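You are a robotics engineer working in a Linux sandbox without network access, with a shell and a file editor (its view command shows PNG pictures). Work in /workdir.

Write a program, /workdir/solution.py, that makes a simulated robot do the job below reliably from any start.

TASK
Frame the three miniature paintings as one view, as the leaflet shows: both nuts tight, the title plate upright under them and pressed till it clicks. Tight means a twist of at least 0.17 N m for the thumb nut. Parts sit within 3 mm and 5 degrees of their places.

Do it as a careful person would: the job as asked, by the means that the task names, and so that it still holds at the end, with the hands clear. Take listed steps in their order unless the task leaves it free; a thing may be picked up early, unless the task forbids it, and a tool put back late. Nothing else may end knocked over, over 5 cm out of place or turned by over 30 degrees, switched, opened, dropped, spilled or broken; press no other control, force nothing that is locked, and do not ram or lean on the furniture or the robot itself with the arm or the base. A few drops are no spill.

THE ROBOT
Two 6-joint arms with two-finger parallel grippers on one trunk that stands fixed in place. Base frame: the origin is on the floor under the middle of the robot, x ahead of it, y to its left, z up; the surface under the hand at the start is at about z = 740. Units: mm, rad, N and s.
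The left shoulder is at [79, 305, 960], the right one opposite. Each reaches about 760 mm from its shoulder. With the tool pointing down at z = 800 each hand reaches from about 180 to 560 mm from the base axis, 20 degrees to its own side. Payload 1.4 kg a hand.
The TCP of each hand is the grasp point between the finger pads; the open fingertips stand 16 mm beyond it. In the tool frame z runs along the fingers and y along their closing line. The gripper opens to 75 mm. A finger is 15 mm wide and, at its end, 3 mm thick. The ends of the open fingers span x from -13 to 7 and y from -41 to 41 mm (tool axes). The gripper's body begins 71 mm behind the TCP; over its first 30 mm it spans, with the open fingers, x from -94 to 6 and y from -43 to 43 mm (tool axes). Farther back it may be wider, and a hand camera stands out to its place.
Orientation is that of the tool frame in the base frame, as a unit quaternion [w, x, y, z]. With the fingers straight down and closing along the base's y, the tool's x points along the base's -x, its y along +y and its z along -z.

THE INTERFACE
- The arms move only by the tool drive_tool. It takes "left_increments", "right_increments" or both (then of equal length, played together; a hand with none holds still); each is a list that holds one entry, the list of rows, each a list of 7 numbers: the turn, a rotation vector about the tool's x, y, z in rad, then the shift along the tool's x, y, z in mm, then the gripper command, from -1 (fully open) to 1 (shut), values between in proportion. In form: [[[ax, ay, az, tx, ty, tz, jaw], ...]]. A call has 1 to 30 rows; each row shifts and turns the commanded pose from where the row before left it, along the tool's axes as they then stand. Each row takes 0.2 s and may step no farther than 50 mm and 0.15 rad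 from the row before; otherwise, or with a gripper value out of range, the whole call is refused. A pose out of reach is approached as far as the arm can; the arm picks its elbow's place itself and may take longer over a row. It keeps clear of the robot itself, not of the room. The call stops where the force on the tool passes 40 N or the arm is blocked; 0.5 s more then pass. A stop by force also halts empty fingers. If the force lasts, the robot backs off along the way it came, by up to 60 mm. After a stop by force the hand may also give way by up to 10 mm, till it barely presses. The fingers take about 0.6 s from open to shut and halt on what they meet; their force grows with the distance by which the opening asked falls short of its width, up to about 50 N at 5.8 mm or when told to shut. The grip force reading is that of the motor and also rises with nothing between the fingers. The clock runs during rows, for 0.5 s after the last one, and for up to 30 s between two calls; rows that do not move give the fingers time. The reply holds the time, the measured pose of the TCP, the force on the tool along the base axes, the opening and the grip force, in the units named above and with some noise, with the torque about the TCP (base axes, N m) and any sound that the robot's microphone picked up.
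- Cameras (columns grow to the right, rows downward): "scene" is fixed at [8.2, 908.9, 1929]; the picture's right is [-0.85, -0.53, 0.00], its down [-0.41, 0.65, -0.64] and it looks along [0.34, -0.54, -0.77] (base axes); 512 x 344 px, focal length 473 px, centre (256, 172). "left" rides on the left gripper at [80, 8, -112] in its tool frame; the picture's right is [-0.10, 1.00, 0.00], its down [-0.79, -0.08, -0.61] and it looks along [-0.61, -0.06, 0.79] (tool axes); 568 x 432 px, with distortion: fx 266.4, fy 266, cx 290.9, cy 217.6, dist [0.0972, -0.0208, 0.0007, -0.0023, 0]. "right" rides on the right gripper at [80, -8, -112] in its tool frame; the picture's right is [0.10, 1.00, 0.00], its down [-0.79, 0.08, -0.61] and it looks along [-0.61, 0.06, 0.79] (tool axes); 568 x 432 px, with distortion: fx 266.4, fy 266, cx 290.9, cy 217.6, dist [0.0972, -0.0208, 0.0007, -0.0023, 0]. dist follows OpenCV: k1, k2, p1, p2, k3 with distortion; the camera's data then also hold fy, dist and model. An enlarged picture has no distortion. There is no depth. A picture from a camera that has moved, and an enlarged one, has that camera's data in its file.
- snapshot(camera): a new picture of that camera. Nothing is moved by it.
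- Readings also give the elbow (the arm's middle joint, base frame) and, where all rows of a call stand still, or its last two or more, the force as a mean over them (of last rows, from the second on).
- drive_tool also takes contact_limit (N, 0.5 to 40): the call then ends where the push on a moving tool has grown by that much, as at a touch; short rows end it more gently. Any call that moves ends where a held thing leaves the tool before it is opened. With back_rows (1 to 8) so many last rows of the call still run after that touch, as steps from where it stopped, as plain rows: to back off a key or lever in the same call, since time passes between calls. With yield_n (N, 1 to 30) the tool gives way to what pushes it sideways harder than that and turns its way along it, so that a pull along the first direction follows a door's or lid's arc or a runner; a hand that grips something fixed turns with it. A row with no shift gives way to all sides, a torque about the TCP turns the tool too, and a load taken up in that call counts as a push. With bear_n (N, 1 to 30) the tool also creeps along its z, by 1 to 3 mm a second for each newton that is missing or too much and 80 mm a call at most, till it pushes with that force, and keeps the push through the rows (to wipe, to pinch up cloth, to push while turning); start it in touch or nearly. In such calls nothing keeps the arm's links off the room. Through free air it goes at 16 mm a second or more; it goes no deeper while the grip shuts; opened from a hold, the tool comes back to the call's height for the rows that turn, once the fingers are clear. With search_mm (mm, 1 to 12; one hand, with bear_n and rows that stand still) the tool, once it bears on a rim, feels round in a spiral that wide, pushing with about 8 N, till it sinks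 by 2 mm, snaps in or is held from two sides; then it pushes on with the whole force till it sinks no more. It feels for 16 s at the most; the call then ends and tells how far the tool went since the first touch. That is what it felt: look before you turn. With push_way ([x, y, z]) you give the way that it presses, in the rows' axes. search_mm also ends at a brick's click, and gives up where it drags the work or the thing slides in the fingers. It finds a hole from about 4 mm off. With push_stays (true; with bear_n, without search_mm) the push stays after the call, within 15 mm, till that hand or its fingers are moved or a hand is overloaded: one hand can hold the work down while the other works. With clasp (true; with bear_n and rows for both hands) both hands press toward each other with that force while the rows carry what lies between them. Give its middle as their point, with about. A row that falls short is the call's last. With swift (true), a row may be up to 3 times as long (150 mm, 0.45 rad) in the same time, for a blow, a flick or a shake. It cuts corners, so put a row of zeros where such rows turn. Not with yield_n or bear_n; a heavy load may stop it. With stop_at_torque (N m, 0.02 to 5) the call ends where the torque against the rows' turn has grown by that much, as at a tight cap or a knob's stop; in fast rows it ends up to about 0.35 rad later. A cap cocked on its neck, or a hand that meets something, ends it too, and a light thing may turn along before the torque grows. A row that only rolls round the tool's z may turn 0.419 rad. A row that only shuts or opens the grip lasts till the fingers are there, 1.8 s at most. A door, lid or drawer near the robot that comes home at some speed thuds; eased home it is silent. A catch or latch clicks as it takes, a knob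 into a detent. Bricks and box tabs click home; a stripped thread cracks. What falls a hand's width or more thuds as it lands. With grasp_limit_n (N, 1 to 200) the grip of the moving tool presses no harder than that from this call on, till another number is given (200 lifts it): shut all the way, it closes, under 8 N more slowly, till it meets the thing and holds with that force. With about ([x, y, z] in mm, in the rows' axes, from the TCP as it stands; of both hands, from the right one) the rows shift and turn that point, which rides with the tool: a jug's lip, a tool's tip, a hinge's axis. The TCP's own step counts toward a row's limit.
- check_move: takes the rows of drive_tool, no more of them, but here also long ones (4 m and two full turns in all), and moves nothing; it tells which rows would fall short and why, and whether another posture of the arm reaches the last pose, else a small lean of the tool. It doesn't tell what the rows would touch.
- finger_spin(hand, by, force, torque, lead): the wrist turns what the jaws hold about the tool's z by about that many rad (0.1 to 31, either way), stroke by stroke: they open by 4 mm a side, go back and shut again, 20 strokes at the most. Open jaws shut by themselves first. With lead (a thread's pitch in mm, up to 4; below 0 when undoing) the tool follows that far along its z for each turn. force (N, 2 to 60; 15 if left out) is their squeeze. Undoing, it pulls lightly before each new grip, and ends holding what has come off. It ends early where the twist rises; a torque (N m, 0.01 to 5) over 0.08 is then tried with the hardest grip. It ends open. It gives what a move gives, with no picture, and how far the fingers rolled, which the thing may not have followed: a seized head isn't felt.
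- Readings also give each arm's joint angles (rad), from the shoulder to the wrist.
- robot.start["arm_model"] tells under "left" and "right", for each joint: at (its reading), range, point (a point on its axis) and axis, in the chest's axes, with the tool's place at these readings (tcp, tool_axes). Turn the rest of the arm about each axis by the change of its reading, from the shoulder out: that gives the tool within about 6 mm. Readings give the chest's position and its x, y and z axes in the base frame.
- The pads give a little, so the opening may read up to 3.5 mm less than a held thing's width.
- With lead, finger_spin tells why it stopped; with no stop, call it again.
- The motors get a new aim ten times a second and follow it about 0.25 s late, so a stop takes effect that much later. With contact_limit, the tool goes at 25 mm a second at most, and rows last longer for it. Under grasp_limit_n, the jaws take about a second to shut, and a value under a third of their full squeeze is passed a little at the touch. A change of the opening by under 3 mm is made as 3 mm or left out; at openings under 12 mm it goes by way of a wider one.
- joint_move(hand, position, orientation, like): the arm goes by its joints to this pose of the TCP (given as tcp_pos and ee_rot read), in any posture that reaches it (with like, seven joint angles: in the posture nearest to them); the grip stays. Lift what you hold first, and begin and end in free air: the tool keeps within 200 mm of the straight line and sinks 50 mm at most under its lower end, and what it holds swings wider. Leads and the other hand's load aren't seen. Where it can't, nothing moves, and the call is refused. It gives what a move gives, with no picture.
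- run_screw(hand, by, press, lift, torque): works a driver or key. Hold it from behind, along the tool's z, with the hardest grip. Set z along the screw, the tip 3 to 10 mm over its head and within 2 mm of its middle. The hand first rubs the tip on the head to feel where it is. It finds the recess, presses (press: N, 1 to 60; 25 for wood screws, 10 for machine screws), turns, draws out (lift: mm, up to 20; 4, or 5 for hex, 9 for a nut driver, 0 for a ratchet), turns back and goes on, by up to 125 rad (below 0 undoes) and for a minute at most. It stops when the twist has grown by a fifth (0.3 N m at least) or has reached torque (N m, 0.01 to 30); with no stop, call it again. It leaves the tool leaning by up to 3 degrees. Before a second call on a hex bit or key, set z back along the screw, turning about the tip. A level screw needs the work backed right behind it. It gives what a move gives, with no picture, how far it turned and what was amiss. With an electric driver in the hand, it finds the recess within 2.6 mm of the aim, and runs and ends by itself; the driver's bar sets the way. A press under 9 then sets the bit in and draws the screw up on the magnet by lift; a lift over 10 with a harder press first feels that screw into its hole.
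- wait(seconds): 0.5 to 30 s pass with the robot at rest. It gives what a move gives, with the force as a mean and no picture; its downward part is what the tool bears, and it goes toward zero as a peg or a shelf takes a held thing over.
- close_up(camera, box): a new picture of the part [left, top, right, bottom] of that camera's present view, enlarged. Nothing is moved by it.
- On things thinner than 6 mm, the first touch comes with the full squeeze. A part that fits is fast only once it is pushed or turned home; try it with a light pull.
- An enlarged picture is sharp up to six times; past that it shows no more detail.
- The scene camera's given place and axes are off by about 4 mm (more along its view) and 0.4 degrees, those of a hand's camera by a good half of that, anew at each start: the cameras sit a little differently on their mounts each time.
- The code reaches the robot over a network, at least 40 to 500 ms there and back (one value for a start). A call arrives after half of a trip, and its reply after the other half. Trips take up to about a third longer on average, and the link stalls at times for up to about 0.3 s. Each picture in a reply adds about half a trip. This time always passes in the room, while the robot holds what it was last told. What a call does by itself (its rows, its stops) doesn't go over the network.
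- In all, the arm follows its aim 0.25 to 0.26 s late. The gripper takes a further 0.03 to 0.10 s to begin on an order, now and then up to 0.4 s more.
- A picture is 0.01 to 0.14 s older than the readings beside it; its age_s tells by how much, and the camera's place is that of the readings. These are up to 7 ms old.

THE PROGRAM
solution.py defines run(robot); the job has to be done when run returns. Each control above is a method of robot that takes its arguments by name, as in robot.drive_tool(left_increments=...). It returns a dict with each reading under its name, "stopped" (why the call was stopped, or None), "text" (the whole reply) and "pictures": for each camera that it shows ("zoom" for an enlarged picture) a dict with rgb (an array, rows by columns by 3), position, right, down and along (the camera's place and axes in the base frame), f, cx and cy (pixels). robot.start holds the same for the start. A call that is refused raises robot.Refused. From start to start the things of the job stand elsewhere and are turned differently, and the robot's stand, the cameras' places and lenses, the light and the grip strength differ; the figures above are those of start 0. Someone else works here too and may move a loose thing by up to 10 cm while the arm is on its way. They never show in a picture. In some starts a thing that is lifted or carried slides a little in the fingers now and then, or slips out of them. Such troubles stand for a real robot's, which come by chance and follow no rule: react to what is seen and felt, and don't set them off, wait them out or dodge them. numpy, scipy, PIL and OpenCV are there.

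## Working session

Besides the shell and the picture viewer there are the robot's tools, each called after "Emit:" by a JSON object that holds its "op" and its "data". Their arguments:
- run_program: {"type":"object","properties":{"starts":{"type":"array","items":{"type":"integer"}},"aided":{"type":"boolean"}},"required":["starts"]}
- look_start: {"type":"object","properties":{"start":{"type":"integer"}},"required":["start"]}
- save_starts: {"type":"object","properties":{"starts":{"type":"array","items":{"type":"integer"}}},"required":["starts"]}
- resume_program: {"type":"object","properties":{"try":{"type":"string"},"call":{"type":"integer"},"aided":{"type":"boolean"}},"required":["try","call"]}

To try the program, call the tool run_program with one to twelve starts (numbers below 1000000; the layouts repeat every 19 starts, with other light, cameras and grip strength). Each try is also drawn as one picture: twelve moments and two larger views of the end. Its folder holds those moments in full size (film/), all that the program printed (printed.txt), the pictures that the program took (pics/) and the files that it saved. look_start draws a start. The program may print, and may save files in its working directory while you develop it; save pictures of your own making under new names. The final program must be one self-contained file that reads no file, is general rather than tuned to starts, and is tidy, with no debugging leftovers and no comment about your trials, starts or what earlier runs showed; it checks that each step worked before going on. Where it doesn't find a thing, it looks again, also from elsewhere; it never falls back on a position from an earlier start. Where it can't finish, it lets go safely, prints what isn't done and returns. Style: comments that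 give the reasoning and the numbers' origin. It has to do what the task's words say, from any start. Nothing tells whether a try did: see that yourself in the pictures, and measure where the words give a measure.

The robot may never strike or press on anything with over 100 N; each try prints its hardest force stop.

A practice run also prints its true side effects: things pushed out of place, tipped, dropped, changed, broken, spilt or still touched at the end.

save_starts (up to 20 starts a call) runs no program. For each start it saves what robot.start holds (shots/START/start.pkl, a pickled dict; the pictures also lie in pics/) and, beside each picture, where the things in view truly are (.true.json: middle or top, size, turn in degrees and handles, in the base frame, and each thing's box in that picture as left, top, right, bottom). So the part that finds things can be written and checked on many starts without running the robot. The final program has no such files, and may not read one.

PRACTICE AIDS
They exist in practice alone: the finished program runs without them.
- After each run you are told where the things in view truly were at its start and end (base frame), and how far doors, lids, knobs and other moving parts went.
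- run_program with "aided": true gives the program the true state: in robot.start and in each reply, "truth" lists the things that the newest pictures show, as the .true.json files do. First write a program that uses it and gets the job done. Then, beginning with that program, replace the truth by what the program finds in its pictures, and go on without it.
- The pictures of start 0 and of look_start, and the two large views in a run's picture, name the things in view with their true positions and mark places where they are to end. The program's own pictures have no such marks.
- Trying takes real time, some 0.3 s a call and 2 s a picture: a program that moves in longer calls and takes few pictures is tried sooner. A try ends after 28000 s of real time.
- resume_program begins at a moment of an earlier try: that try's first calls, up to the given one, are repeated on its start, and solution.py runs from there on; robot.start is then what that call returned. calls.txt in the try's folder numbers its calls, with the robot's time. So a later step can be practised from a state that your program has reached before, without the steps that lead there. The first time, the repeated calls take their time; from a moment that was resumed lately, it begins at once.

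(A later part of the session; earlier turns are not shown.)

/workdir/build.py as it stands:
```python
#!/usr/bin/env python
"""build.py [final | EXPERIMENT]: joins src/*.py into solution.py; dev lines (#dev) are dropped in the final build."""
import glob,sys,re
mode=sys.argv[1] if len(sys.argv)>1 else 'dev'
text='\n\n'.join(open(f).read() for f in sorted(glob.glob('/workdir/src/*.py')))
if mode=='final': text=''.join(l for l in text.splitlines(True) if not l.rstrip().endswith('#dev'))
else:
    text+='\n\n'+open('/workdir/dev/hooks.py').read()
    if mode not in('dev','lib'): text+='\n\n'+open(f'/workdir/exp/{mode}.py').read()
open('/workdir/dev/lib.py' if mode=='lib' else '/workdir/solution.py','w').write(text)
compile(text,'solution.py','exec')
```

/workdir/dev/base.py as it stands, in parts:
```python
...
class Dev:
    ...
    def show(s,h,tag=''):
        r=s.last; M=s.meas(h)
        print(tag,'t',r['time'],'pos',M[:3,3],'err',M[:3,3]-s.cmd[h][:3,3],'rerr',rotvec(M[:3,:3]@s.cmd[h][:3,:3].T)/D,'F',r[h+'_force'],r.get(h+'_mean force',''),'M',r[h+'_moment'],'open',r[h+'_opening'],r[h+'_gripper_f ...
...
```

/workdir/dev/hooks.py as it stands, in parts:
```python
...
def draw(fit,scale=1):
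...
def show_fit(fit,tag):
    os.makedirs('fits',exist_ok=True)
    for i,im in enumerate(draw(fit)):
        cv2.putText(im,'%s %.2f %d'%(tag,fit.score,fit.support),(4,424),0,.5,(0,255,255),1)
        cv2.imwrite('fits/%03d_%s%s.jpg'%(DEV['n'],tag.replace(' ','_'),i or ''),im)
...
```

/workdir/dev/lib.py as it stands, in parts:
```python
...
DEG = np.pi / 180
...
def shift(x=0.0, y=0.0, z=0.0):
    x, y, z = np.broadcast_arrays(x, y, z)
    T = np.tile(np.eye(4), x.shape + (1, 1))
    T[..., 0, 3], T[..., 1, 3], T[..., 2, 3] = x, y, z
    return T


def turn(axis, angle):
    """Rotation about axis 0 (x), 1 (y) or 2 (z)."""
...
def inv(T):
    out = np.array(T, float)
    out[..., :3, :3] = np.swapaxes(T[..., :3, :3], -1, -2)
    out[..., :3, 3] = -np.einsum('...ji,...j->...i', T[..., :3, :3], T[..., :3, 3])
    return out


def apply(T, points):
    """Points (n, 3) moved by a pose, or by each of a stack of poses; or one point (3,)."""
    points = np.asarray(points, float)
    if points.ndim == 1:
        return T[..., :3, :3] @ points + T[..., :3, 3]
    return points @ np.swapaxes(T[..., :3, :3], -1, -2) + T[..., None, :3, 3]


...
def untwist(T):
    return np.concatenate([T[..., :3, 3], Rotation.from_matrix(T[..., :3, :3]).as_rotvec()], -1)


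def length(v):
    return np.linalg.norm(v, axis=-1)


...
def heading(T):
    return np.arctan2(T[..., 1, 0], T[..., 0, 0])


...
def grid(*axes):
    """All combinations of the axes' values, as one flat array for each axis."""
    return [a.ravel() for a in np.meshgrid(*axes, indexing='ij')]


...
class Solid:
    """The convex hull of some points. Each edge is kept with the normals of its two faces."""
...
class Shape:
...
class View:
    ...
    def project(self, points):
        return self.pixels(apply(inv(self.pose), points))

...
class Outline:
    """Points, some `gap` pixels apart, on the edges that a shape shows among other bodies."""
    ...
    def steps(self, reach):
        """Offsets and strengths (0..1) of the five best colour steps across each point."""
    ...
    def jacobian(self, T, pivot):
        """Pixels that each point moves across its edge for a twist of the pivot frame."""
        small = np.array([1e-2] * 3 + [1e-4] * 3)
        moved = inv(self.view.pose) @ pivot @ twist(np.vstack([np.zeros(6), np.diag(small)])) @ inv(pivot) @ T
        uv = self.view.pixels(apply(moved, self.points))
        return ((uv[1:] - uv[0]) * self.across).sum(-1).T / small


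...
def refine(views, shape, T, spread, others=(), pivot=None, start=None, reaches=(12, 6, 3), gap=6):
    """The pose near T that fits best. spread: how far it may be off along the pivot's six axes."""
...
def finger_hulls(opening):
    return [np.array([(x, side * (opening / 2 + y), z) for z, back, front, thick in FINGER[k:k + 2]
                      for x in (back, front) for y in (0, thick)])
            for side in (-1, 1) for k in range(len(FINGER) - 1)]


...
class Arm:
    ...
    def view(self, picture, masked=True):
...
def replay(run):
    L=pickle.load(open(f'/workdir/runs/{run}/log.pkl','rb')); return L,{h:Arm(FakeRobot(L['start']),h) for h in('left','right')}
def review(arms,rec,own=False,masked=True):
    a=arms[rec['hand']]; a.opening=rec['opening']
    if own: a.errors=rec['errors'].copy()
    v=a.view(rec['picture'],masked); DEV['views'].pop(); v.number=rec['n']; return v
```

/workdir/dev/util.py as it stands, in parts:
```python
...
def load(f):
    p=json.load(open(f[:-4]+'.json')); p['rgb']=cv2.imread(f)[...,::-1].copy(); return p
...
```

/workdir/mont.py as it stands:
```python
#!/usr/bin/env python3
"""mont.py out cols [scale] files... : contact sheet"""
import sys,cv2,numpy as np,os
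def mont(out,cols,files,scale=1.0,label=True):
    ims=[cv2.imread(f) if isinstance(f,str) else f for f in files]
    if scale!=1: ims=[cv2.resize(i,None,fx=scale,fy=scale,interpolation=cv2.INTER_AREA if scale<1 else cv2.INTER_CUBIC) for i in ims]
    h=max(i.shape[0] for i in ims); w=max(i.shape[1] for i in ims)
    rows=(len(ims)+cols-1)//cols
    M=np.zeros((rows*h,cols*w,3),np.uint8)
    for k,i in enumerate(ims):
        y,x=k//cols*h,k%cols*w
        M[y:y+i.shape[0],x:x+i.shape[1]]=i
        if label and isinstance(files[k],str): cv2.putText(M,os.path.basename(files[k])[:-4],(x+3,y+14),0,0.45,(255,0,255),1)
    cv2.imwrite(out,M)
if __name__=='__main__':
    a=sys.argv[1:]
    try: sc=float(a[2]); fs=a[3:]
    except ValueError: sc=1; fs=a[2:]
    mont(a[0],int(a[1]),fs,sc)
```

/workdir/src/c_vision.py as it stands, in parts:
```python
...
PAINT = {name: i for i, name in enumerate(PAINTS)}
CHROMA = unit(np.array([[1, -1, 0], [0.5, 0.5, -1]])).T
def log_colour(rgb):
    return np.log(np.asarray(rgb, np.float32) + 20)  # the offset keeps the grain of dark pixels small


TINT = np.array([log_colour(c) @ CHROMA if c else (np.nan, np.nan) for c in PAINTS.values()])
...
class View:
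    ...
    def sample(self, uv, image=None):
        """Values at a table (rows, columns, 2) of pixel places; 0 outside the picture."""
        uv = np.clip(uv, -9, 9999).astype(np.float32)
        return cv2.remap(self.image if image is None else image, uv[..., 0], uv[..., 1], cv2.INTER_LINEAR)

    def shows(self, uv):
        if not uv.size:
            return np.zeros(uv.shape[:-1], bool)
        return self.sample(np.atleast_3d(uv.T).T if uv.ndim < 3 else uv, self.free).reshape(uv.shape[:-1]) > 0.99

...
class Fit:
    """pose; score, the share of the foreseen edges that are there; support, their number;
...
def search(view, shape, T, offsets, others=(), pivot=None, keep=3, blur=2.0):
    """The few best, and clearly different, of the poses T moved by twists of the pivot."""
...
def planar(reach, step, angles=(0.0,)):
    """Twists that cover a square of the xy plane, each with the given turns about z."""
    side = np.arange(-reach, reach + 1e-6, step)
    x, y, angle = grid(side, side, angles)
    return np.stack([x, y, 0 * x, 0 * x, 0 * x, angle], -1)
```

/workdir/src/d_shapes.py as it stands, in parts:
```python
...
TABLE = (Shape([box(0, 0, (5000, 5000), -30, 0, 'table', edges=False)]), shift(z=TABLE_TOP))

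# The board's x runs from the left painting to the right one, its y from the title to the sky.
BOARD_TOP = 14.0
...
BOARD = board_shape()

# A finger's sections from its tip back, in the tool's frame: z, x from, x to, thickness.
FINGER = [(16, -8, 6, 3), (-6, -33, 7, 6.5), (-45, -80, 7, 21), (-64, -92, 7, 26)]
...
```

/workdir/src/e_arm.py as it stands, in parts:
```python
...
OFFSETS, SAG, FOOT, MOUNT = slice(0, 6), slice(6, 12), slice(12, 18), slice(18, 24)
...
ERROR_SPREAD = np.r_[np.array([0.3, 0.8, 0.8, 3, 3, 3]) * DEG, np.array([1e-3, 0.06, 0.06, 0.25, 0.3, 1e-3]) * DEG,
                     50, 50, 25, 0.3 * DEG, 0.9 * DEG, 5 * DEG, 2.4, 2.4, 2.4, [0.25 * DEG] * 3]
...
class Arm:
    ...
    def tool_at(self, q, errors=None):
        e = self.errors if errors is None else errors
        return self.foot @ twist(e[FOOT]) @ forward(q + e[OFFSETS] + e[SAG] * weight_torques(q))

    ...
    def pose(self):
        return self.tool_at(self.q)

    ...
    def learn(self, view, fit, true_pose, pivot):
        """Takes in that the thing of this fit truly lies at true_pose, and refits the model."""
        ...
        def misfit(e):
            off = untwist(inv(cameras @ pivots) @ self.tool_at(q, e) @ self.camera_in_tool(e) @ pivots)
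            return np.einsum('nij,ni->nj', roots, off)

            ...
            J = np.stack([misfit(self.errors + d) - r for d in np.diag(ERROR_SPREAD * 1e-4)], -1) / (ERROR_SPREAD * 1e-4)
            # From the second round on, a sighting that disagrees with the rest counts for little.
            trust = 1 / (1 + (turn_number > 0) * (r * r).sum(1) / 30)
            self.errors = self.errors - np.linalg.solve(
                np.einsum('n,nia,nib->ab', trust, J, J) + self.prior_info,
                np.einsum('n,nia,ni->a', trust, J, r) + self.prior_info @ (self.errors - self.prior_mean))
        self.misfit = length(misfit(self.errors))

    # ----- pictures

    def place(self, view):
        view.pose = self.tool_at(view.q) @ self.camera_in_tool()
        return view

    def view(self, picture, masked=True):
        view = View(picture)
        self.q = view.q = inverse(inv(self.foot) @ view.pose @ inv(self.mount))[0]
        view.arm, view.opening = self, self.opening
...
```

```bash
cd /workdir; ./mont.py v/a.png 4 0.8 runs/011_start22/pics/0{03,04,06,08,10,12,14,16,17,19,21,23,26,28,30,32,34,36,38,39}_*.png; ls runs/011_start22/pics/*.png | wc -l
```

```text
26[ WARN:0@0.009] global loadsave.cpp:275 findDecoder imread_('runs/011_start22/pics/003_*.png'): can't open/read file: check file path/integrity
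[ WARN:0@0.015] global loadsave.cpp:275 findDecoder imread_('runs/011_start22/pics/006_*.png'): can't open/read file: check file path/integrity
[ WARN:0@0.015] global loadsave.cpp:275 findDecoder imread_('runs/011_start22/pics/008_*.png'): can't open/read file: check file path/integrity
[ WARN:0@0.032] global loadsave.cpp:275 findDecoder imread_('runs/011_start22/pics/014_*.png'): can't open/read file: check file path/integrity
[ WARN:0@0.032] global loadsave.cpp:275 findDecoder imread_('runs/011_start22/pics/016_*.png'): can't open/read file: check file path/integrity
[ WARN:0@0.040] global loadsave.cpp:275 findDecoder imread_('runs/011_start22/pics/019_*.png'): can't open/read file: check file path/integrity
[ WARN:0@0.050] global loadsave.cpp:275 findDecoder imread_('runs/011_start22/pics/023_*.png'): can't open/read file: check file path/integrity
[ WARN:0@0.059] global loadsave.cpp:275 findDecoder imread_('runs/011_start22/pics/028_*.png'): can't open/read file: check file path/integrity
[ WARN:0@0.059] global loadsave.cpp:275 findDecoder imread_('runs/011_start22/pics/030_*.png'): can't open/read file: check file path/integrity
[ WARN:0@0.059] global loadsave.cpp:275 findDecoder imread_('runs/011_start22/pics/032_*.png'): can't open/read file: check file path/integrity
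[ WARN:0@0.059] global loadsave.cpp:275 findDecoder imread_('runs/011_start22/pics/034_*.png'): can't open/read file: check file path/integrity
[ WARN:0@0.075] global loadsave.cpp:275 findDecoder imread_('runs/011_start22/pics/039_*.png'): can't open/read file: check file path/integrity
Traceback (most recent call last):
  File "/workdir/./mont.py", line 19, in <module>
    mont(a[0],int(a[1]),fs,sc)
    ~~~~^^^^^^^^^^^^^^^^^^^^^^
  File "/workdir/./mont.py", line 6, in mont
    if scale!=1: ims=[cv2.resize(i,None,fx=scale,fy=scale,interpolation=cv2.INTER_AREA if scale<1 else cv2.INTER_CUBIC) for i in ims]
                      ~~~~~~~~~~^^^^^^^^^^^^^^^^^^^^^^^^^^^^^^^^^^^^^^^^^^^^^^^^^^^^^^^^^^^^^^^^^^^^^^^^^^^^^^^^^^^^^^^
cv2.error: OpenCV(4.12.0) /io/opencv/modules/imgproc/src/resize.cpp:4208: error: (-215:Assertion failed) !ssize.empty() in function 'resize'
```

```bash
cd /workdir; ./mont.py v/a.png 4 0.8 $(ls runs/011_start22/pics/*.png | sed -n '4,19p')
```

```text
(no output)
```

View /workdir/v/a.png

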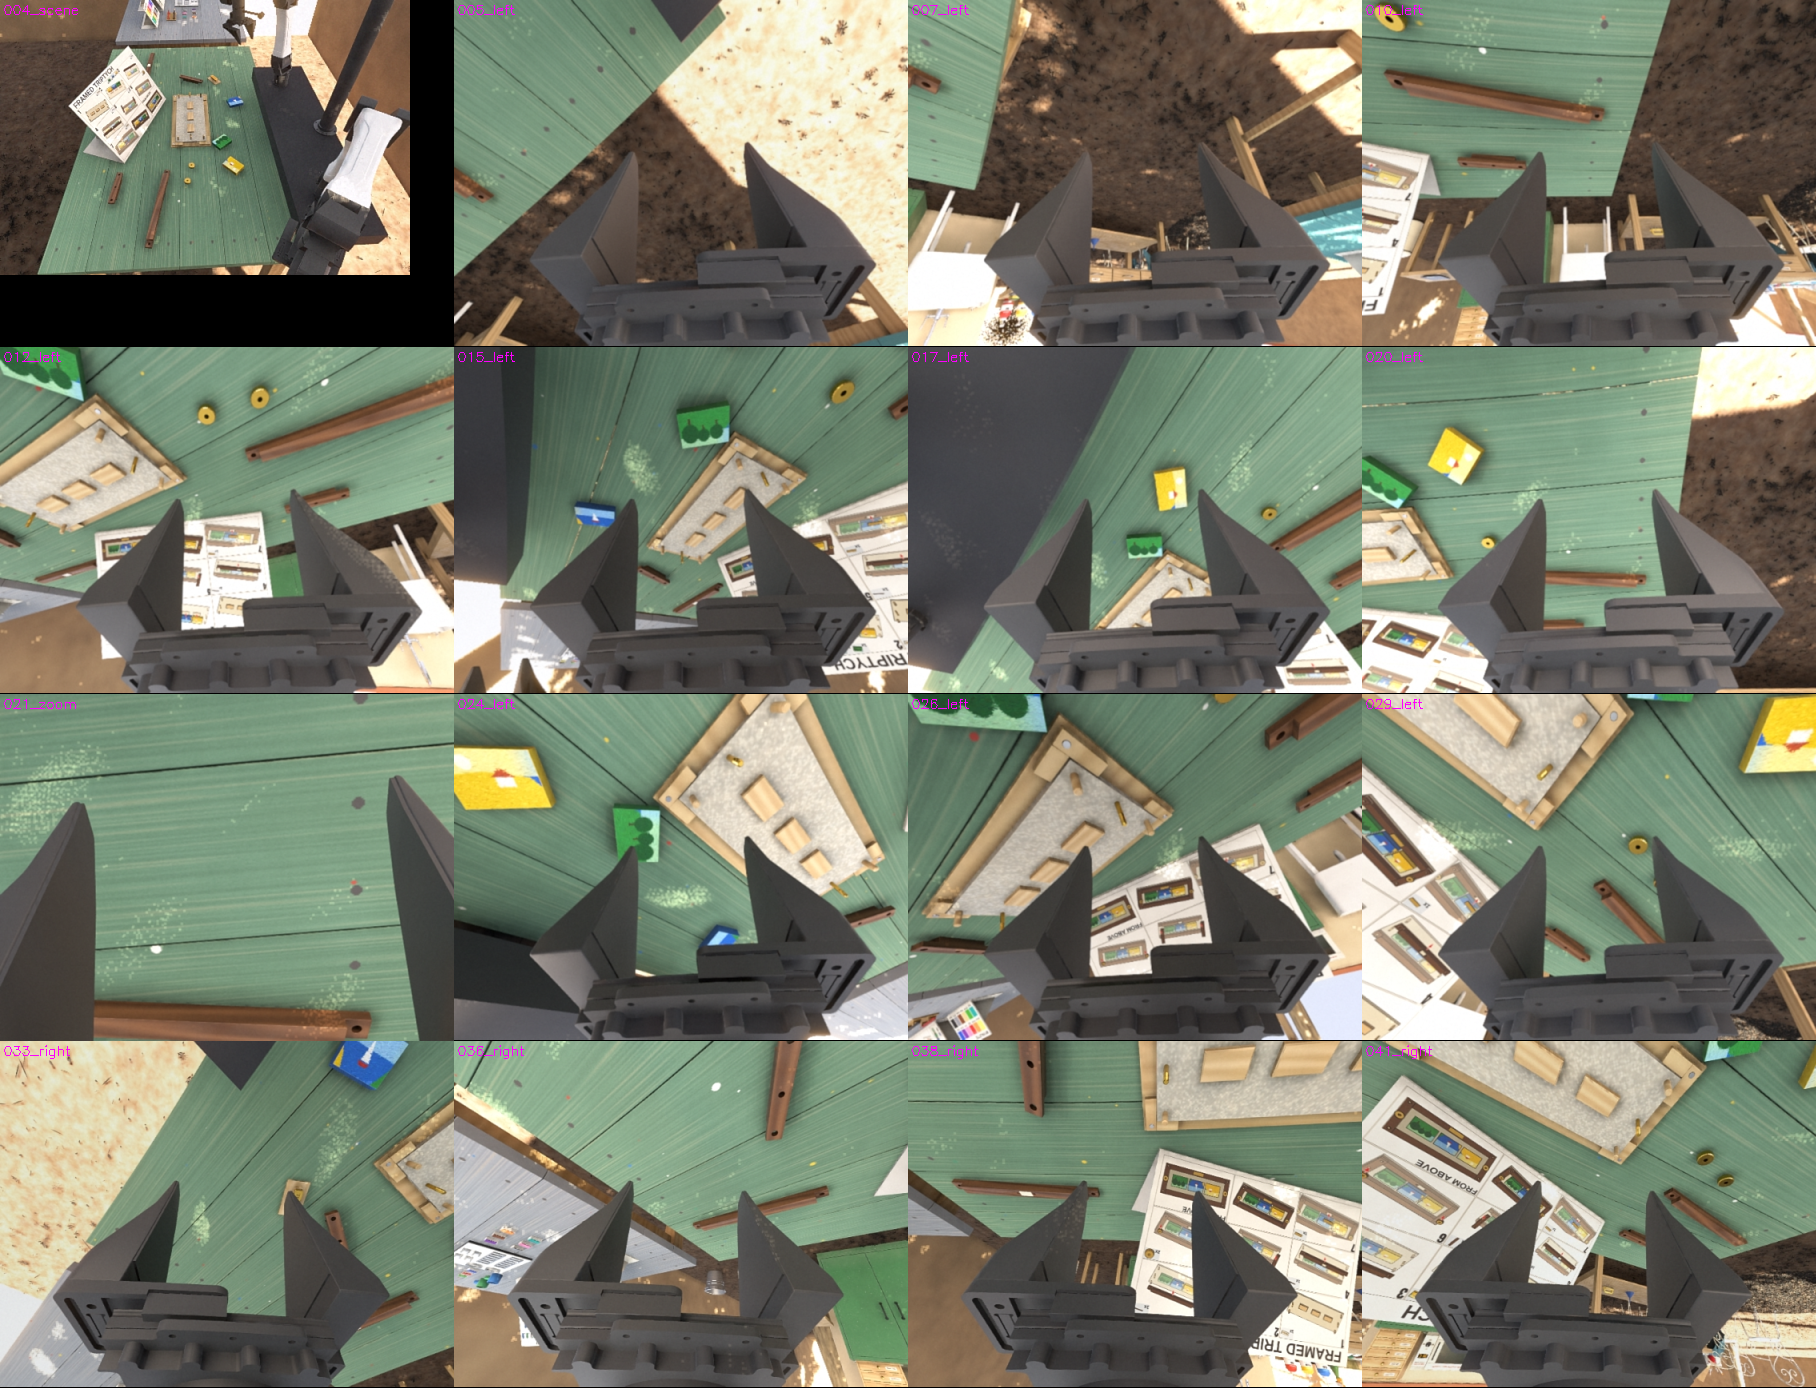

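```bash
cd /workdir; cat > dev/geom2.py <<'E'
from lib import *
import sys; sys.path.insert(0,'/workdir')
from mont import mont
def nearest(shape,X):
    A,B=shape.edges[:,0],shape.edges[:,1]; d=B-A
    t=np.clip(((X[:,None]-A)*d).sum(2)/(d*d).sum(1),0,1); Q=A+t[...,None]*d
    k=((Q-X[:,None])**2).sum(2).argmin(1); return Q[np.arange(len(X)),k]
def fitgeom(make,G,keys,data,reaches=(10,6,4,3,3)):
    "data: dicts with views,T (prior),spread,others; cur is added"
    G=dict(G)
    for R in reaches:
        S=make(G); Sp=[make({**G,k:G[k]+.02}) for k in keys]; H=np.eye(len(keys))*.3; g=np.zeros(len(keys)); sc=[]
        for it in data:
            f=refine(it['views'],S,it['T'],it['spread'],it.get('others',()),start=it.get('cur'),reaches=(R,)); it['cur']=T=f.pose; it['fit']=f; sc.append(f.score)
            outs=[o for o in (Outline(v,S,T,it.get('others',()),5) for v in it['views']) if len(o.uv)]
            if not outs: continue
            K=np.concatenate([np.stack([((o.view.project(apply(T,nearest(s,o.points)))-o.view.project(apply(T,o.points)))*o.across).sum(1)/.02 for s in Sp],1) for o in outs])
            J=np.concatenate([o.jacobian(T,T) for o in outs]); place,st=(np.concatenate(v) for v in zip(*[o.steps(R+3) for o in outs]))
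            pull=st*np.exp(-.5*(place/max(R/2.5,1))**2); tot=pull.sum(1); res=(pull*place).sum(1)/(tot+1e-9); w=np.concatenate([o.weight for o in outs])*tot/(tot+.08)/4
            W=np.diag(np.array(it['spread'],float)**-2); d0=untwist(inv(it['T'])@T)
            A=np.linalg.inv((J.T*w)@J+W); Bm=(J.T*w)@K
            H+=(K.T*w)@K-Bm.T@A@Bm; g+=K.T@(w*res)-Bm.T@A@(J.T@(w*res)-W@d0)
        d=np.linalg.solve(H,g)*1.3
        for k,x in zip(keys,d): G[k]=G[k]+x
        print(R,'%.3f'%np.mean(sc),' '.join('%s=%.2f'%(k,G[k]) for k in keys))
    return G
E
cat > /tmp/f1.py <<'E'
import sys; sys.path.insert(0,'/workdir/dev')
from geom2 import *
import glob
ims=[]
for run in ('011_start19','011_start22'):
    L,arms=replay(run)
    for rec in L['views']:
        if rec['tag']=='finger':
            v=review(arms,rec,masked=False); a=v.arm
            S=Shape([Solid(h,'finger') for h in finger_hulls(v.opening)])
            im=cv2.resize(np.clip(v.picture['rgb'][...,::-1]*1.3,0,255).astype(np.uint8),None,fx=1.6,fy=1.6,interpolation=cv2.INTER_CUBIC)
            for e in S.edges:
                p=(v.project(apply(a.pose,e[:2]))+.5)*1.6
                cv2.line(im,tuple(p[0].astype(int)),tuple(p[1].astype(int)),(255,0,255),1,cv2.LINE_AA)
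            ims.append(im)
mont('v/a.png',2,ims)
E
python /tmp/f1.py
```

```text
(no output)
```

View /workdir/v/a.png

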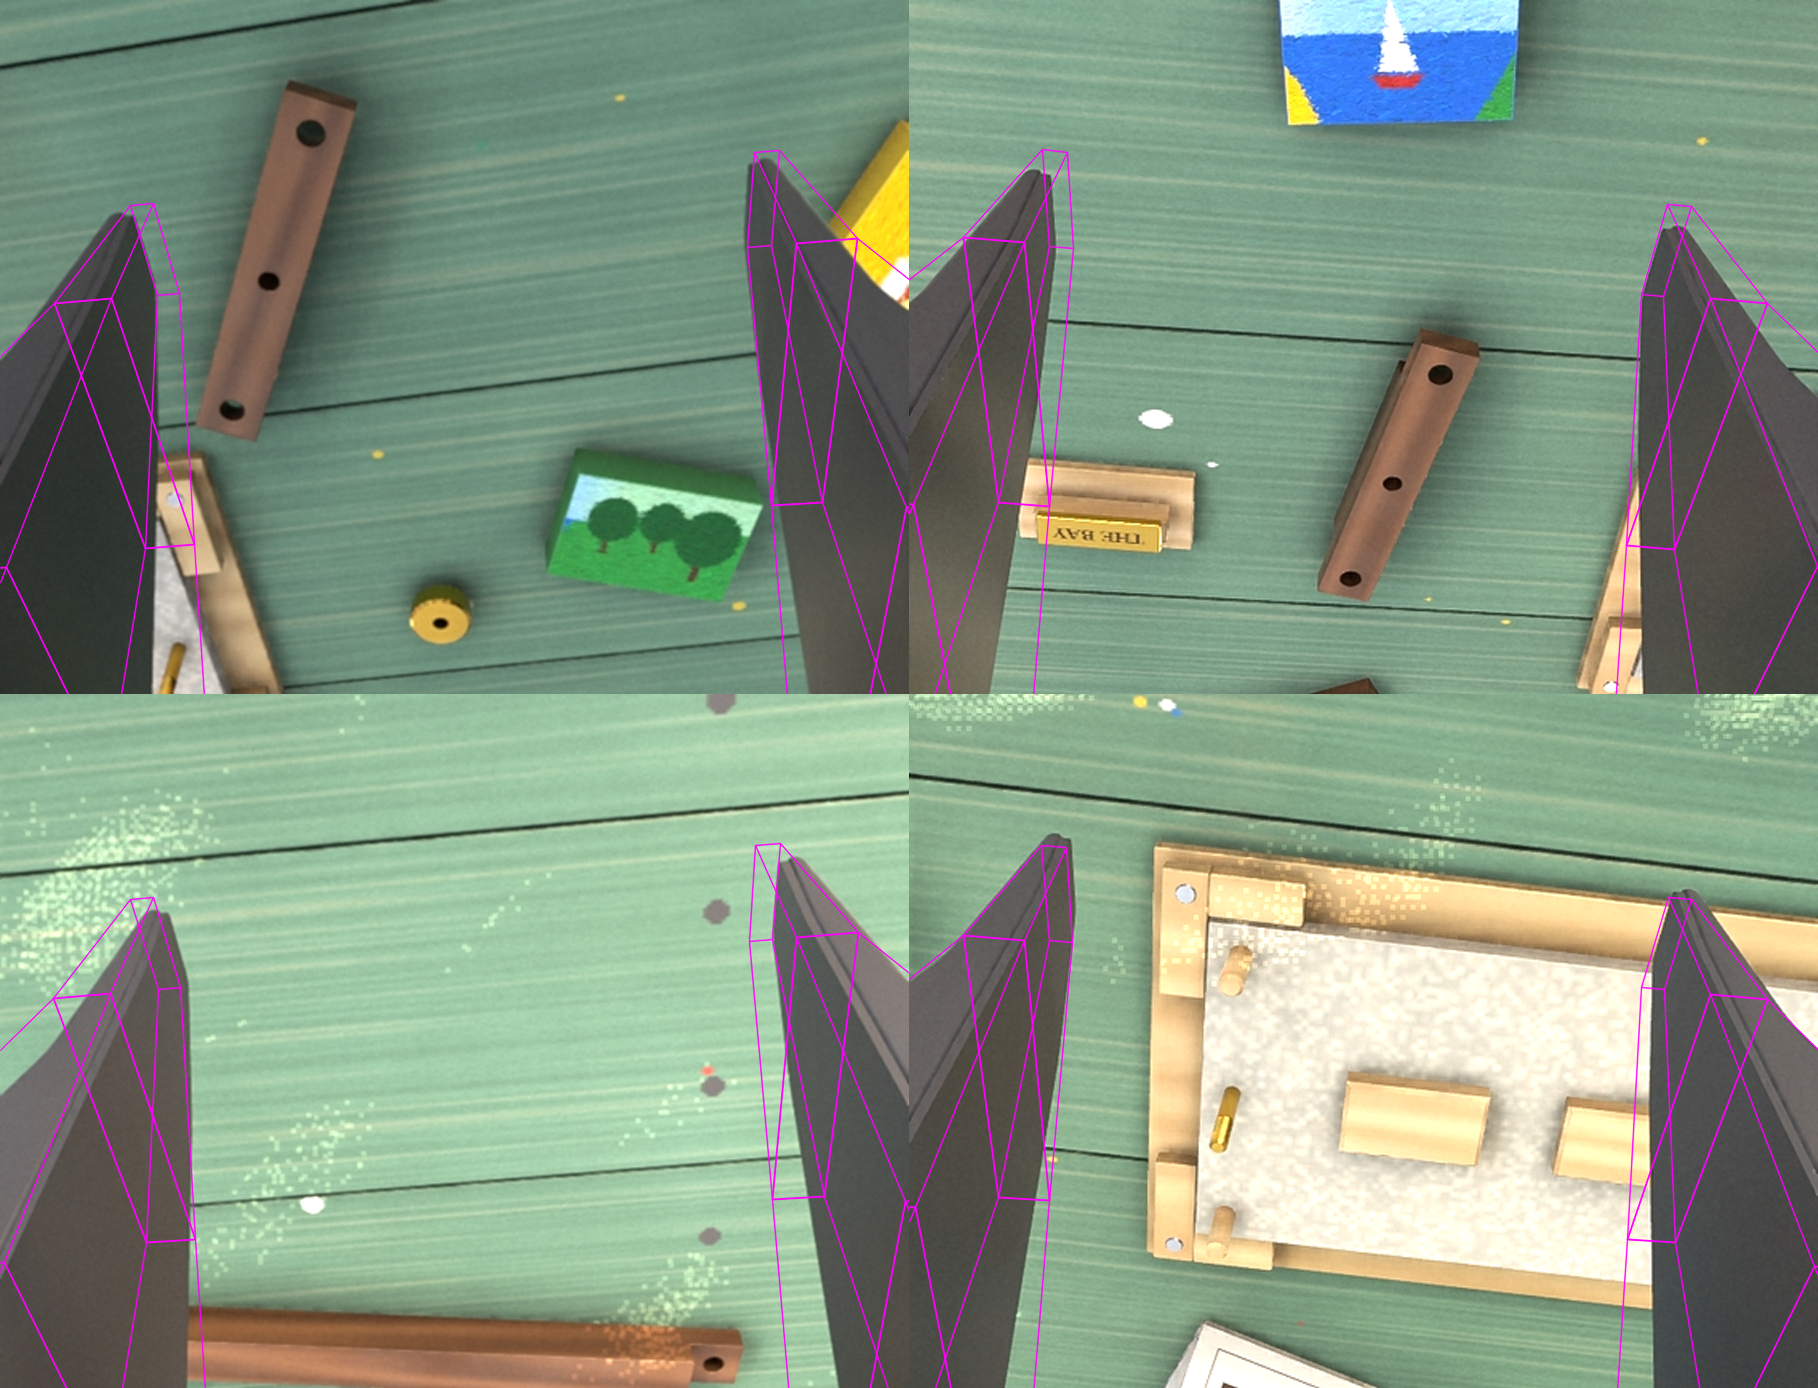

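```bash
cd /workdir; cat > /tmp/f2.py <<'E'
import sys; sys.path.insert(0,'/workdir/dev')
from geom2 import *
import glob
def make(G):
    F=[(16,G['xb'],G['xf'],0,G['t0']),(-6,G['x1'],7,G['i1'],G['t1']),(-45,G['x2'],7,G['i2'],G['t2'])]
    return Shape([Solid([(x,side*(37.55+y),z) for z,back,front,a,b in F[k:k+2] for x in(back,front) for y in(a,b)],'finger') for side in(-1,1) for k in(0,1)])
G=dict(xb=-8,xf=5,t0=2.5,x1=-33,i1=.5,t1=6.5,x2=-80,i2=1.5,t2=21); data=[]; S=make(G)
for run in sorted(glob.glob('runs/011_*')):
    L,arms=replay(run[5:])
    for rec in L['views']:
        if rec['tag']=='finger':
            v=review(arms,rec,masked=False); a=v.arm; T=a.pose
            x,y=grid(np.arange(-8,8.1,.5),np.arange(-8,8.1,.5))
            c=search(v,S,T,np.c_[x,y,np.zeros((len(x),4))],keep=1,blur=3)
            data.append(dict(views=[v],T=T,cur=c[0],spread=[2.4]*3+[.25*DEG]*3))
G=fitgeom(make,G,list(G),data,(14,10,8,6,4,4,3,3))
E=np.array([untwist(inv(d['T'])@d['cur']) for d in data]); E[:,3:]/=DEG; print(E); print(E.mean(0),E.std(0))
mont('v/a.png',3,[draw(d['fit'])[0] for d in data[:6]])
E
python /tmp/f2.py
```

```text
14 0.143 xb=-8.65 xf=6.51 t0=2.63 x1=-30.50 i1=1.28 t1=7.00 x2=-59.36 i2=3.07 t2=25.04
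10 0.355 xb=-6.83 xf=7.14 t0=2.59 x1=-29.99 i1=1.28 t1=6.51 x2=-64.00 i2=3.48 t2=28.22
8 0.430 xb=-6.01 xf=7.44 t0=2.55 x1=-29.80 i1=1.39 t1=6.49 x2=-64.64 i2=3.96 t2=30.82
6 0.452 xb=-5.21 xf=7.44 t0=2.59 x1=-29.93 i1=1.60 t1=6.68 x2=-65.69 i2=4.38 t2=31.57
4 0.481 xb=-4.79 xf=7.36 t0=2.75 x1=-30.05 i1=1.76 t1=6.86 x2=-66.11 i2=4.58 t2=32.14
4 0.486 xb=-4.66 xf=7.34 t0=2.82 x1=-30.11 i1=1.79 t1=6.90 x2=-66.24 i2=4.62 t2=33.59
3 0.486 xb=-4.71 xf=7.30 t0=2.84 x1=-29.98 i1=1.78 t1=6.94 x2=-66.26 i2=4.62 t2=33.19
3 0.486 xb=-4.74 xf=7.25 t0=2.85 x1=-29.86 i1=1.74 t1=6.90 x2=-66.08 i2=4.57 t2=33.19
[[-3.47 -0.36  2.14 -0.25  0.03  0.25]
 [-2.11 -1.14 -4.    0.08 -0.22 -0.05]
 [-2.4  -0.94  0.18 -0.13 -0.03  0.22]
 [ 2.87 -0.07 -2.76 -0.26 -0.12 -0.22]
 [ 1.05 -0.59 -2.72 -0.12 -0.02  0.35]
 [-0.67  0.08  0.42  0.   -0.17 -0.55]
 [ 3.62  2.02  4.69 -0.18  0.25  0.09]
 [ 3.06  0.67  4.68 -0.07  0.1   0.04]
 [-3.05 -1.57  0.35 -0.06 -0.11  0.04]
 [ 3.91 -0.74  5.13  0.05  0.28 -0.09]
 [-2.32 -1.89  1.78  0.08 -0.19  0.4 ]
 [-5.69 -1.66  2.89  0.13 -0.05 -0.15]
 [-2.89 -1.91  0.07 -0.28 -0.1   0.23]
 [-2.04 -2.13  2.08  0.02 -0.07 -0.15]
 [ 1.26 -1.1  -2.87 -0.22 -0.2   0.21]
 [ 1.59  1.58  1.33 -0.2  -0.15 -0.24]
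 [ 2.5   0.59  3.27 -0.07  0.13  0.12]
 [-0.23  5.28  2.68  0.17  0.13  0.01]
 [ 3.09 -1.23  3.69 -0.22  0.12  0.19]
 [ 1.56 -1.    6.16  0.1   0.24 -0.18]]
[-0.02 -0.31  1.46 -0.07 -0.01  0.03] [2.75 1.69 2.82 0.14 0.15 0.23]
```

```bash
cd /workdir; python - <<'E'
import re
s=open('src/d_shapes.py').read()
i=s.index("# A finger's sections")
s=s[:i]+'''# A finger's sections from its tip back, in the tool's frame: z, x from, x to, y from, y to
# (y from the pad's face outward).
FINGER = [(16, -4.7, 7.2, 0, 2.85), (-6, -29.9, 7, 1.75, 6.9), (-45, -66.1, 7, 4.6, 33.2), (-64, -92, 7, 4.6, 33.2)]


def finger_hulls(opening):
    """Three hulls for each finger, the two tips first."""
    return [np.array([(x, side * (opening / 2 + y), z) for z, back, front, inner, outer in FINGER[k:k + 2]
                      for x in (back, front) for y in (inner, outer)])
            for k in range(len(FINGER) - 1) for side in (-1, 1)]


GRIPPER_BODY = np.array(list(itertools.product((-94, 7), (-66, 66), (-59, -112))), float)
'''
open('src/d_shapes.py','w').write(s)
s=open('src/e_arm.py').read()
s=s.replace('''    # ----- pictures
''','''    def fit_fingers(self, view):
        """Measures how the camera sits on the gripper from where the open fingers show."""
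        fingers, tool = Shape([Solid(h, 'finger') for h in finger_hulls(view.opening)[:4]]), self.tool_at(view.q)
        fits = [refine([view], fingers, tool, ERROR_SPREAD[MOUNT], start=guess, reaches=(10, 6, 4, 3))
                for guess in search(view, fingers, tool, planar(9, 0.5), keep=2, blur=3)]
        fit = max(fits, key=lambda f: f.score, default=Fit(tool))
        show_fit(fit, 'fingers')  #dev
        if fit.score < 0.25:
            return False
        self.errors[MOUNT] = self.prior_mean[MOUNT] = untwist(inv(fit.pose) @ tool)
        known = np.linalg.inv(fit.info + self.prior_info[MOUNT, MOUNT]) + np.diag([0.4] * 3 + [0] * 3) ** 2
        self.prior_info[MOUNT, MOUNT] = np.linalg.inv(known)
        return True

    # ----- pictures
''')
open('src/e_arm.py','w').write(s)
E
./build.py lib; cat > /tmp/c1.py <<'E'
import sys; sys.path.insert(0,'/workdir/dev')
from geom2 import *
import glob,lib
lib.show_fit=lambda *a:None
LAY=pickle.load(open('dev/layouts.pkl','rb'))
BP={s:[t['centre'][:2] for t in LAY[s] if t['name']=='backing board'] for s in LAY}; BP[9]=[(530,-100)]; BP[0]=[(530,0)]
def board_fit(v,B,wide):
    tool=v.arm.tool_at(v.q); sp=[12,12,10,.06,.06,.06] if wide else [4,4,4,.015,.015,.015]
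    P=shift(*tool[:3,3])@turn(2,heading(B))
    c=search(v,BOARD,B,planar(42,3,np.arange(-6,7,2)*DEG),[TABLE],P,blur=3) if wide else [B]
    fits=[refine([v],BOARD,B,sp,[TABLE],P,start=x,reaches=(16,10,6,3)) for x in c]
    return max(fits,key=lambda f:f.support,default=Fit(B))
OUT={}
for run in sorted(glob.glob('runs/011_*')):
    L,arms=replay(run[5:]); s=int(run.split('start')[1])%19; B=shift(*BP[s][0],740)@turn(2,-90*DEG)
    for h,a in arms.items():
        t=time.time(); recs=[r for r in L['views'] if r['hand']==h]
        a.fit_fingers(review(arms,[r for r in recs if r['tag']=='finger'][0],masked=False)); m0=a.errors[MOUNT].copy()
        vs=[review(arms,r) for r in recs if r['tag']!='finger']
        vs.sort(key=lambda v:-len(Outline(v,BOARD,B,[TABLE],6).uv)); sc=[]
        for v in vs[:6]:
            a.place(v); f=board_fit(v,B,len(a.sightings)<3); sc.append(f.score)
            if f.score>.3 and f.support>60:
                f=refine([v],BOARD,f.pose,[12,12,10,.06,.06,.06],[TABLE],f.pose@inv(B)@a.tool_at(v.q) if 0 else a.tool_at(v.q),reaches=(3,))
                a.learn(v,f,B,a.tool_at(v.q))
        e=a.errors
        print(run[9:],h[0],np.array(sc),'mis',a.misfit.round(1),'off',(e[OFFSETS]/DEG).round(1),'foot',e[FOOT][:3].round(0),(e[FOOT][3:]/DEG).round(1),'dm',(e[MOUNT]-m0)[:3].round(1),'%.0fs'%(time.time()-t))
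        OUT[run[5:],h]=e.copy()
pickle.dump(OUT,open('/tmp/cal.pkl','wb'))
E
python /tmp/c1.py
```

```text
start19 l [0.49 0.54 0.5  0.5  0.62 0.48] mis [1.  1.5 1.6 0.8 1.2] off [-0.   0.  -0.   2.4  0.1 -3.5] foot [-38.  -1.  -1.] [ 0.1 -0.8 -0.2] dm [-0.3 -0.1 -0. ] 1s
start19 r [0.49 0.6  0.65 0.58 0.63 0.59] mis [1.7 1.1 2.5 1.9 2.8 1.6] off [ 0.   0.6 -0.4 -2.3  0.2 -0.7] foot [-63.  -0.   1.] [-0.2 -1.1 -0.3] dm [-1.1  0.2  0.1] 1s
start20 l [0.54 0.52 0.53 0.62 0.63 0.54] mis [2.4 0.9 1.7 1.8 2.3 1.7] off [-0.   0.1 -0.2  1.   1.4  2.7] foot [5. 0. 1.] [-0.  -0.2 -0.4] dm [-0.6  0.1 -0.1] 1s
start20 r [0.63 0.67 0.7  0.57 0.56 0.71] mis [1.  1.4 2.2 2.  1.5 2.1] off [ 0.   0.3  0.3 -0.5  0.6  2.6] foot [0. 1. 1.] [-0.2 -0.9 -0.4] dm [-0.6  1.2 -0. ] 1s
start21 l [0.22 0.46 0.58 0.62 0.62 0.49] mis [1.  0.7 1.2 1.3 1.6] off [-0.  -0.1  0.  -3.3  2.8 -1.7] foot [-13.  -5.   1.] [-0.2 -0.9 -0.5] dm [-0.   0.1 -0. ] 1s
start21 r [0.44 0.5  0.54 0.48 0.61 0.43] mis [1.2 1.2 1.4 1.1 0.9 2.1] off [ 0.   0.7  0.3 -0.9 -0.2  4.1] foot [1. 1. 1.] [-0.2 -1.2  0.1] dm [-0.3  0.3 -0.1] 1s
start22 l [0.52 0.52 0.58 0.51 0.62 0.52] mis [2.5 1.2 1.1 1.  1.7 1.1] off [-0.   0.4 -0.   2.4  1.4  0.8] foot [11.  1. -0.] [-0.  -0.9 -0.6] dm [-0.1  0.2 -0.1] 1s
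start22 r [0.65 0.74 0.58 0.69 0.71 0.6 ] mis [0.9 1.  2.1 1.6 0.7 1.5] off [ 0.   0.2  0.7  3.  -2.9 -0.8] foot [17.  4. -2.] [-0.2 -1.   0.5] dm [-0.2  0.2 -0.1] 1s
start23 l [0.6  0.56 0.51 0.6  0.52 0.52] mis [2.7 2.3 1.3 1.2 2.  1.3] off [ 0.   0.4  0.1  3.3 -1.5 -0.7] foot [16.  3. -1.] [ 0.1 -0.5  0.2] dm [-0.2 -0.3 -0.1] 1s
start23 r [0.61 0.65 0.73 0.68 0.58 0.74] mis [1.3 0.9 2.5 0.9 3.  2.3] off [ 0.   0.   0.1  0.4 -1.6  0.8] foot [2. 3. 1.] [-0.2 -0.2  0.3] dm [-1.3  0.3  0. ] 1s
start24 l [0.37 0.53 0.62 0.56 0.54 0.44] mis [3.4 1.2 1.2 0.8 1.7 1.2] off [-0.   0.1 -0.  -1.6  3.1  2.1] foot [-4. -0.  2.] [-0.1 -0.4 -1.1] dm [ 0.1 -0.2 -0.1] 1s
start24 r [0.47 0.54 0.57 0.49 0.58 0.45] mis [1.5 1.5 2.2 1.8 2.5 2. ] off [ 0.   0.5  0.2 -1.1 -1.8  0.7] foot [-3.  4.  4.] [-0.1 -0.4  0.1] dm [-1.   0.3 -0. ] 1s
start25 l [0.36 0.61 0.58 0.56 0.69 0.53] mis [1.3 1.6 1.8 1.  2.3 1.3] off [ 0.   0.4 -0.  -3.3 -1.4  0.8] foot [-12.   3.   3.] [-0.  -0.9  0.2] dm [-0.3 -0.3 -0.1] 1s
start25 r [0.52 0.63 0.69 0.59 0.55 0.57] mis [1.5 1.4 2.7 1.4 1.6 2.6] off [-0.   0.6  0.1 -1.1  1.1  1.8] foot [-3. -0.  3.] [-0.  -0.8 -0.4] dm [-0.8  0.1 -0.1] 1s
start26 l [0.19 0.57 0.49 0.55 0.65 0.56] mis [1.8 1.4 1.5 1.6] off [ 0.   0.3  0.  -4.6 -0.7  1.7] foot [-19.   3.   5.] [ 0.1 -0.6  0.3] dm [-0.4  0.  -0. ] 1s
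start26 r [0.6  0.68 0.74 0.68 0.71 0.58] mis [2.7 0.8 1.7 1.4 2.2 1.9] off [ 0.   0.3  0.4  2.4  1.1 -1.5] foot [13. -3. -0.] [-0.2 -0.7 -0.3] dm [-0.7  1.1  0. ] 1s
start27 l [0.57 0.58 0.52 0.55 0.64 0.51] mis [1.4 2.7 1.5 1.5 1.7 1.7] off [-0.   0.5 -0.3 -0.5  1.  -0.8] foot [-2.  0. -0.] [-0.1 -1.  -0.4] dm [-0.4 -0.  -0. ] 1s
start27 r [0.48 0.57 0.53 0.64 0.63 0.49] mis [1.7 0.9 0.7 1.7 2.2 1.1] off [ 0.   0.5  0.2 -1.7  1.   1.5] foot [-6. -1. -4.] [-0.3 -1.3 -0.3] dm [-0.   0.9  0.1] 1sTraceback (most recent call last):
  File "/tmp/c1.py", line 27, in <module>
    print(run[9:],h[0],np.array(sc),'mis',a.misfit.round(1),'off',(e[OFFSETS]/DEG).round(1),'foot',e[FOOT][:3].round(0),(e[FOOT][3:]/DEG).round(1),'dm',(e[MOUNT]-m0)[:3].round(1),'%.0fs'%(time.time()-t))
                                          ^^^^^^^^
AttributeError: 'Arm' object has no attribute 'misfit'
```

```bash
cd /workdir; ./mont.py v/a.png 4 0.8 $(ls runs/011_start28/pics/*.png | sed -n '4p;8,9p;13,15p;18,19p')
```

```text
(no output)
```

View /workdir/v/a.png

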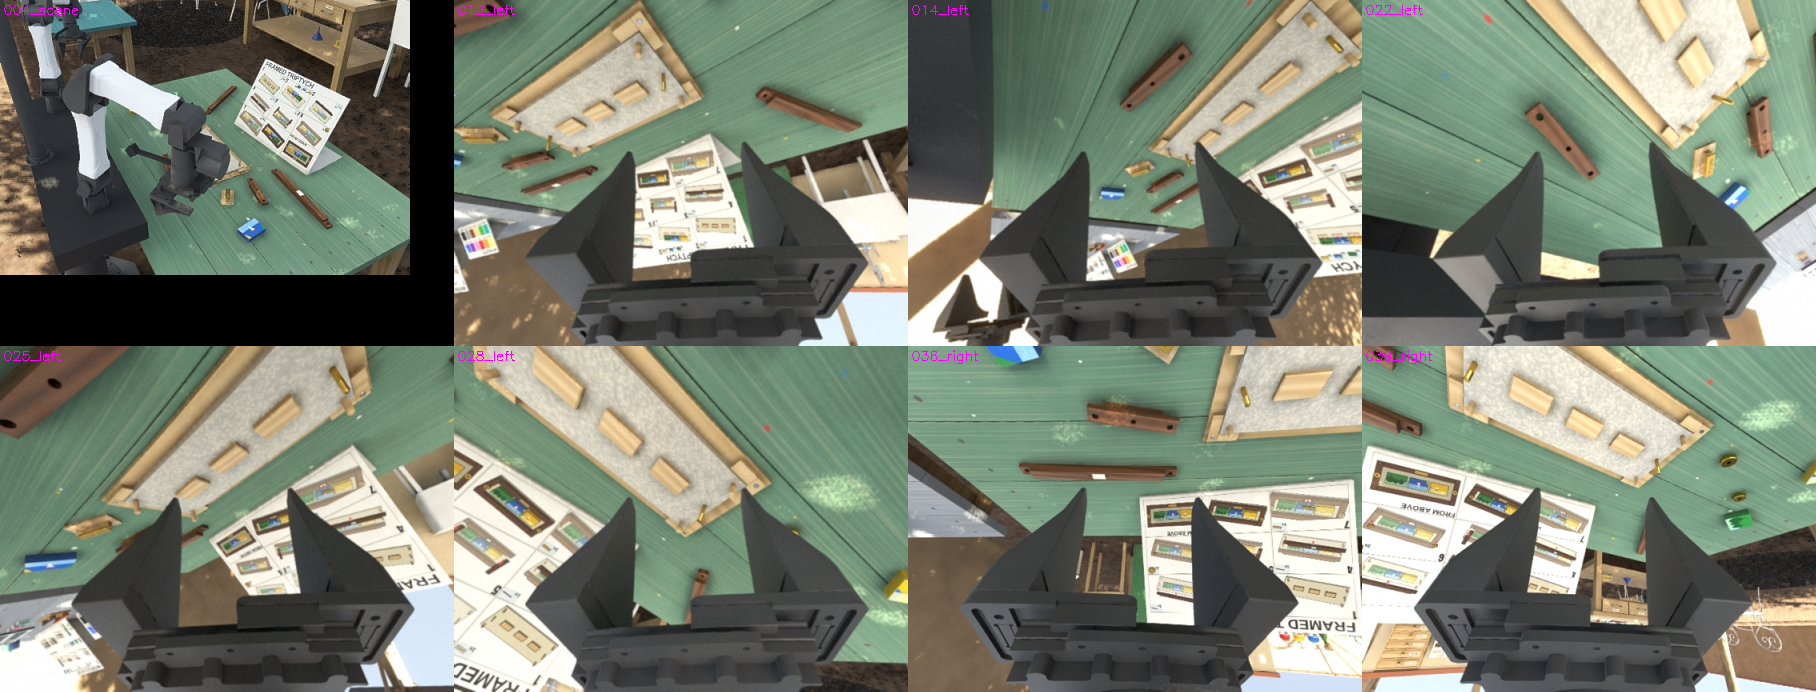

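```bash
cd /workdir; sed -i 's/BP\[0\]=\[(530,0)\]/BP[0]=[(480,0)]/; s/planar(42,3/planar(66,3/' /tmp/c1.py; python /tmp/c1.py | tail -2; cat > /tmp/c2.py <<'E'
import sys; sys.path.insert(0,'/workdir/dev')
from geom2 import *
import glob,lib
LAY=pickle.load(open('dev/layouts.pkl','rb')); CAL=pickle.load(open('/tmp/cal.pkl','rb'))
im=np.full((900,1200,3),255,np.uint8); P=lambda c:(int(500+c[0]*450),int(450-c[1]*380))
for k in(-1,-.5,0,.5,1):
    cv2.line(im,P((k,-2)),P((k,2)),(200,200,200)); cv2.line(im,P((-2,k)),P((2,k)),(200,200,200))
rng=np.random.default_rng(0); COL={'table':(160,160,160),'rail':(0,0,200),'nut':(0,200,255),'painting':(200,0,0),'rest':(200,0,200),'board':(0,0,0),'plate':(0,120,255),'jig':(255,120,255)}
for run in sorted(glob.glob('runs/011_*')):
    L,arms=replay(run[5:]); s=int(run.split('start')[1])%19
    for h in arms: arms[h].errors=CAL[run[5:],h]
    for r in L['views']:
        if r['tag']=='finger': continue
        v=review(arms,r)
        X=np.c_[rng.uniform(250,800,3000),rng.uniform(-600,400,3000),np.full(3000,740)]; uv=v.project(X); ok=v.shows(uv)&(length(X[:,:2]-v.pose[:2,3])<1.6*(v.pose[2,3]-740))
        if ok.sum()<200: continue
        c=log_colour(v.sample(uv[ok][None])[0])@CHROMA; g=c[:,0]<-.08
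        if g.sum()<100: continue
        c0=np.median(c[g],0)
        for x in c[g][:25]: cv2.circle(im,P(x-c0),1,COL['table'],-1)
        cv2.circle(im,P(c0+[-.5,-.8]),2,(0,200,0),-1)
        for t in LAY[s]:
            k=t['name'].split()[-1]
            if k=='leaflet': continue
            T=shift(*t['centre'])@turn(2,t['yaw']*DEG); n=6; p=rng.uniform(-.33,.33,(n,3))*t['size']; p[:,2]=t['size'][2]/2
            if k=='board': p[:,2]=-13; p[:,1]=rng.choice([-40,40],n); p[:2,1]=[-75,75]; p[:2,2]=-21
            if k=='rest': p[:,1]=rng.choice([-15,15],n); p[:,2]=-2
            X=apply(T,p); uv=v.project(X); ok=v.shows(uv)&(length(X[:,:2]-v.pose[:2,3])<1.6*(v.pose[2,3]-740))
            for i in np.flatnonzero(ok):
                x=log_colour(v.sample(uv[None,i:i+1])[0,0])@CHROMA
                cv2.circle(im,P(x-c0),2 if k in('nut','plate') else 1,COL['jig' if k=='board' and i<2 else k],-1)
for i,(k,c) in enumerate(COL.items()): cv2.putText(im,k,(10,20+20*i),0,.6,c,2)
cv2.imwrite('v/a.png',im); print({k:(TINT[i]-TINT[0]).round(2) for k,i in PAINT.items()},TINT[0])
E
python /tmp/c2.py
```

```text
Traceback (most recent call last):
  File "/tmp/c1.py", line 27, in <module>
    print(run[9:],h[0],np.array(sc),'mis',a.misfit.round(1),'off',(e[OFFSETS]/DEG).round(1),'foot',e[FOOT][:3].round(0),(e[FOOT][3:]/DEG).round(1),'dm',(e[MOUNT]-m0)[:3].round(1),'%.0fs'%(time.time()-t))
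                                          ^^^^^^^^
AttributeError: 'Arm' object has no attribute 'misfit'
Traceback (most recent call last):
  File "/tmp/c2.py", line 4, in <module>
    LAY=pickle.load(open('dev/layouts.pkl','rb')); CAL=pickle.load(open('/tmp/cal.pkl','rb'))
                                                                   ~~~~^^^^^^^^^^^^^^^^^^^^^
FileNotFoundError: [Errno 2] No such file or directory: '/tmp/cal.pkl'
```

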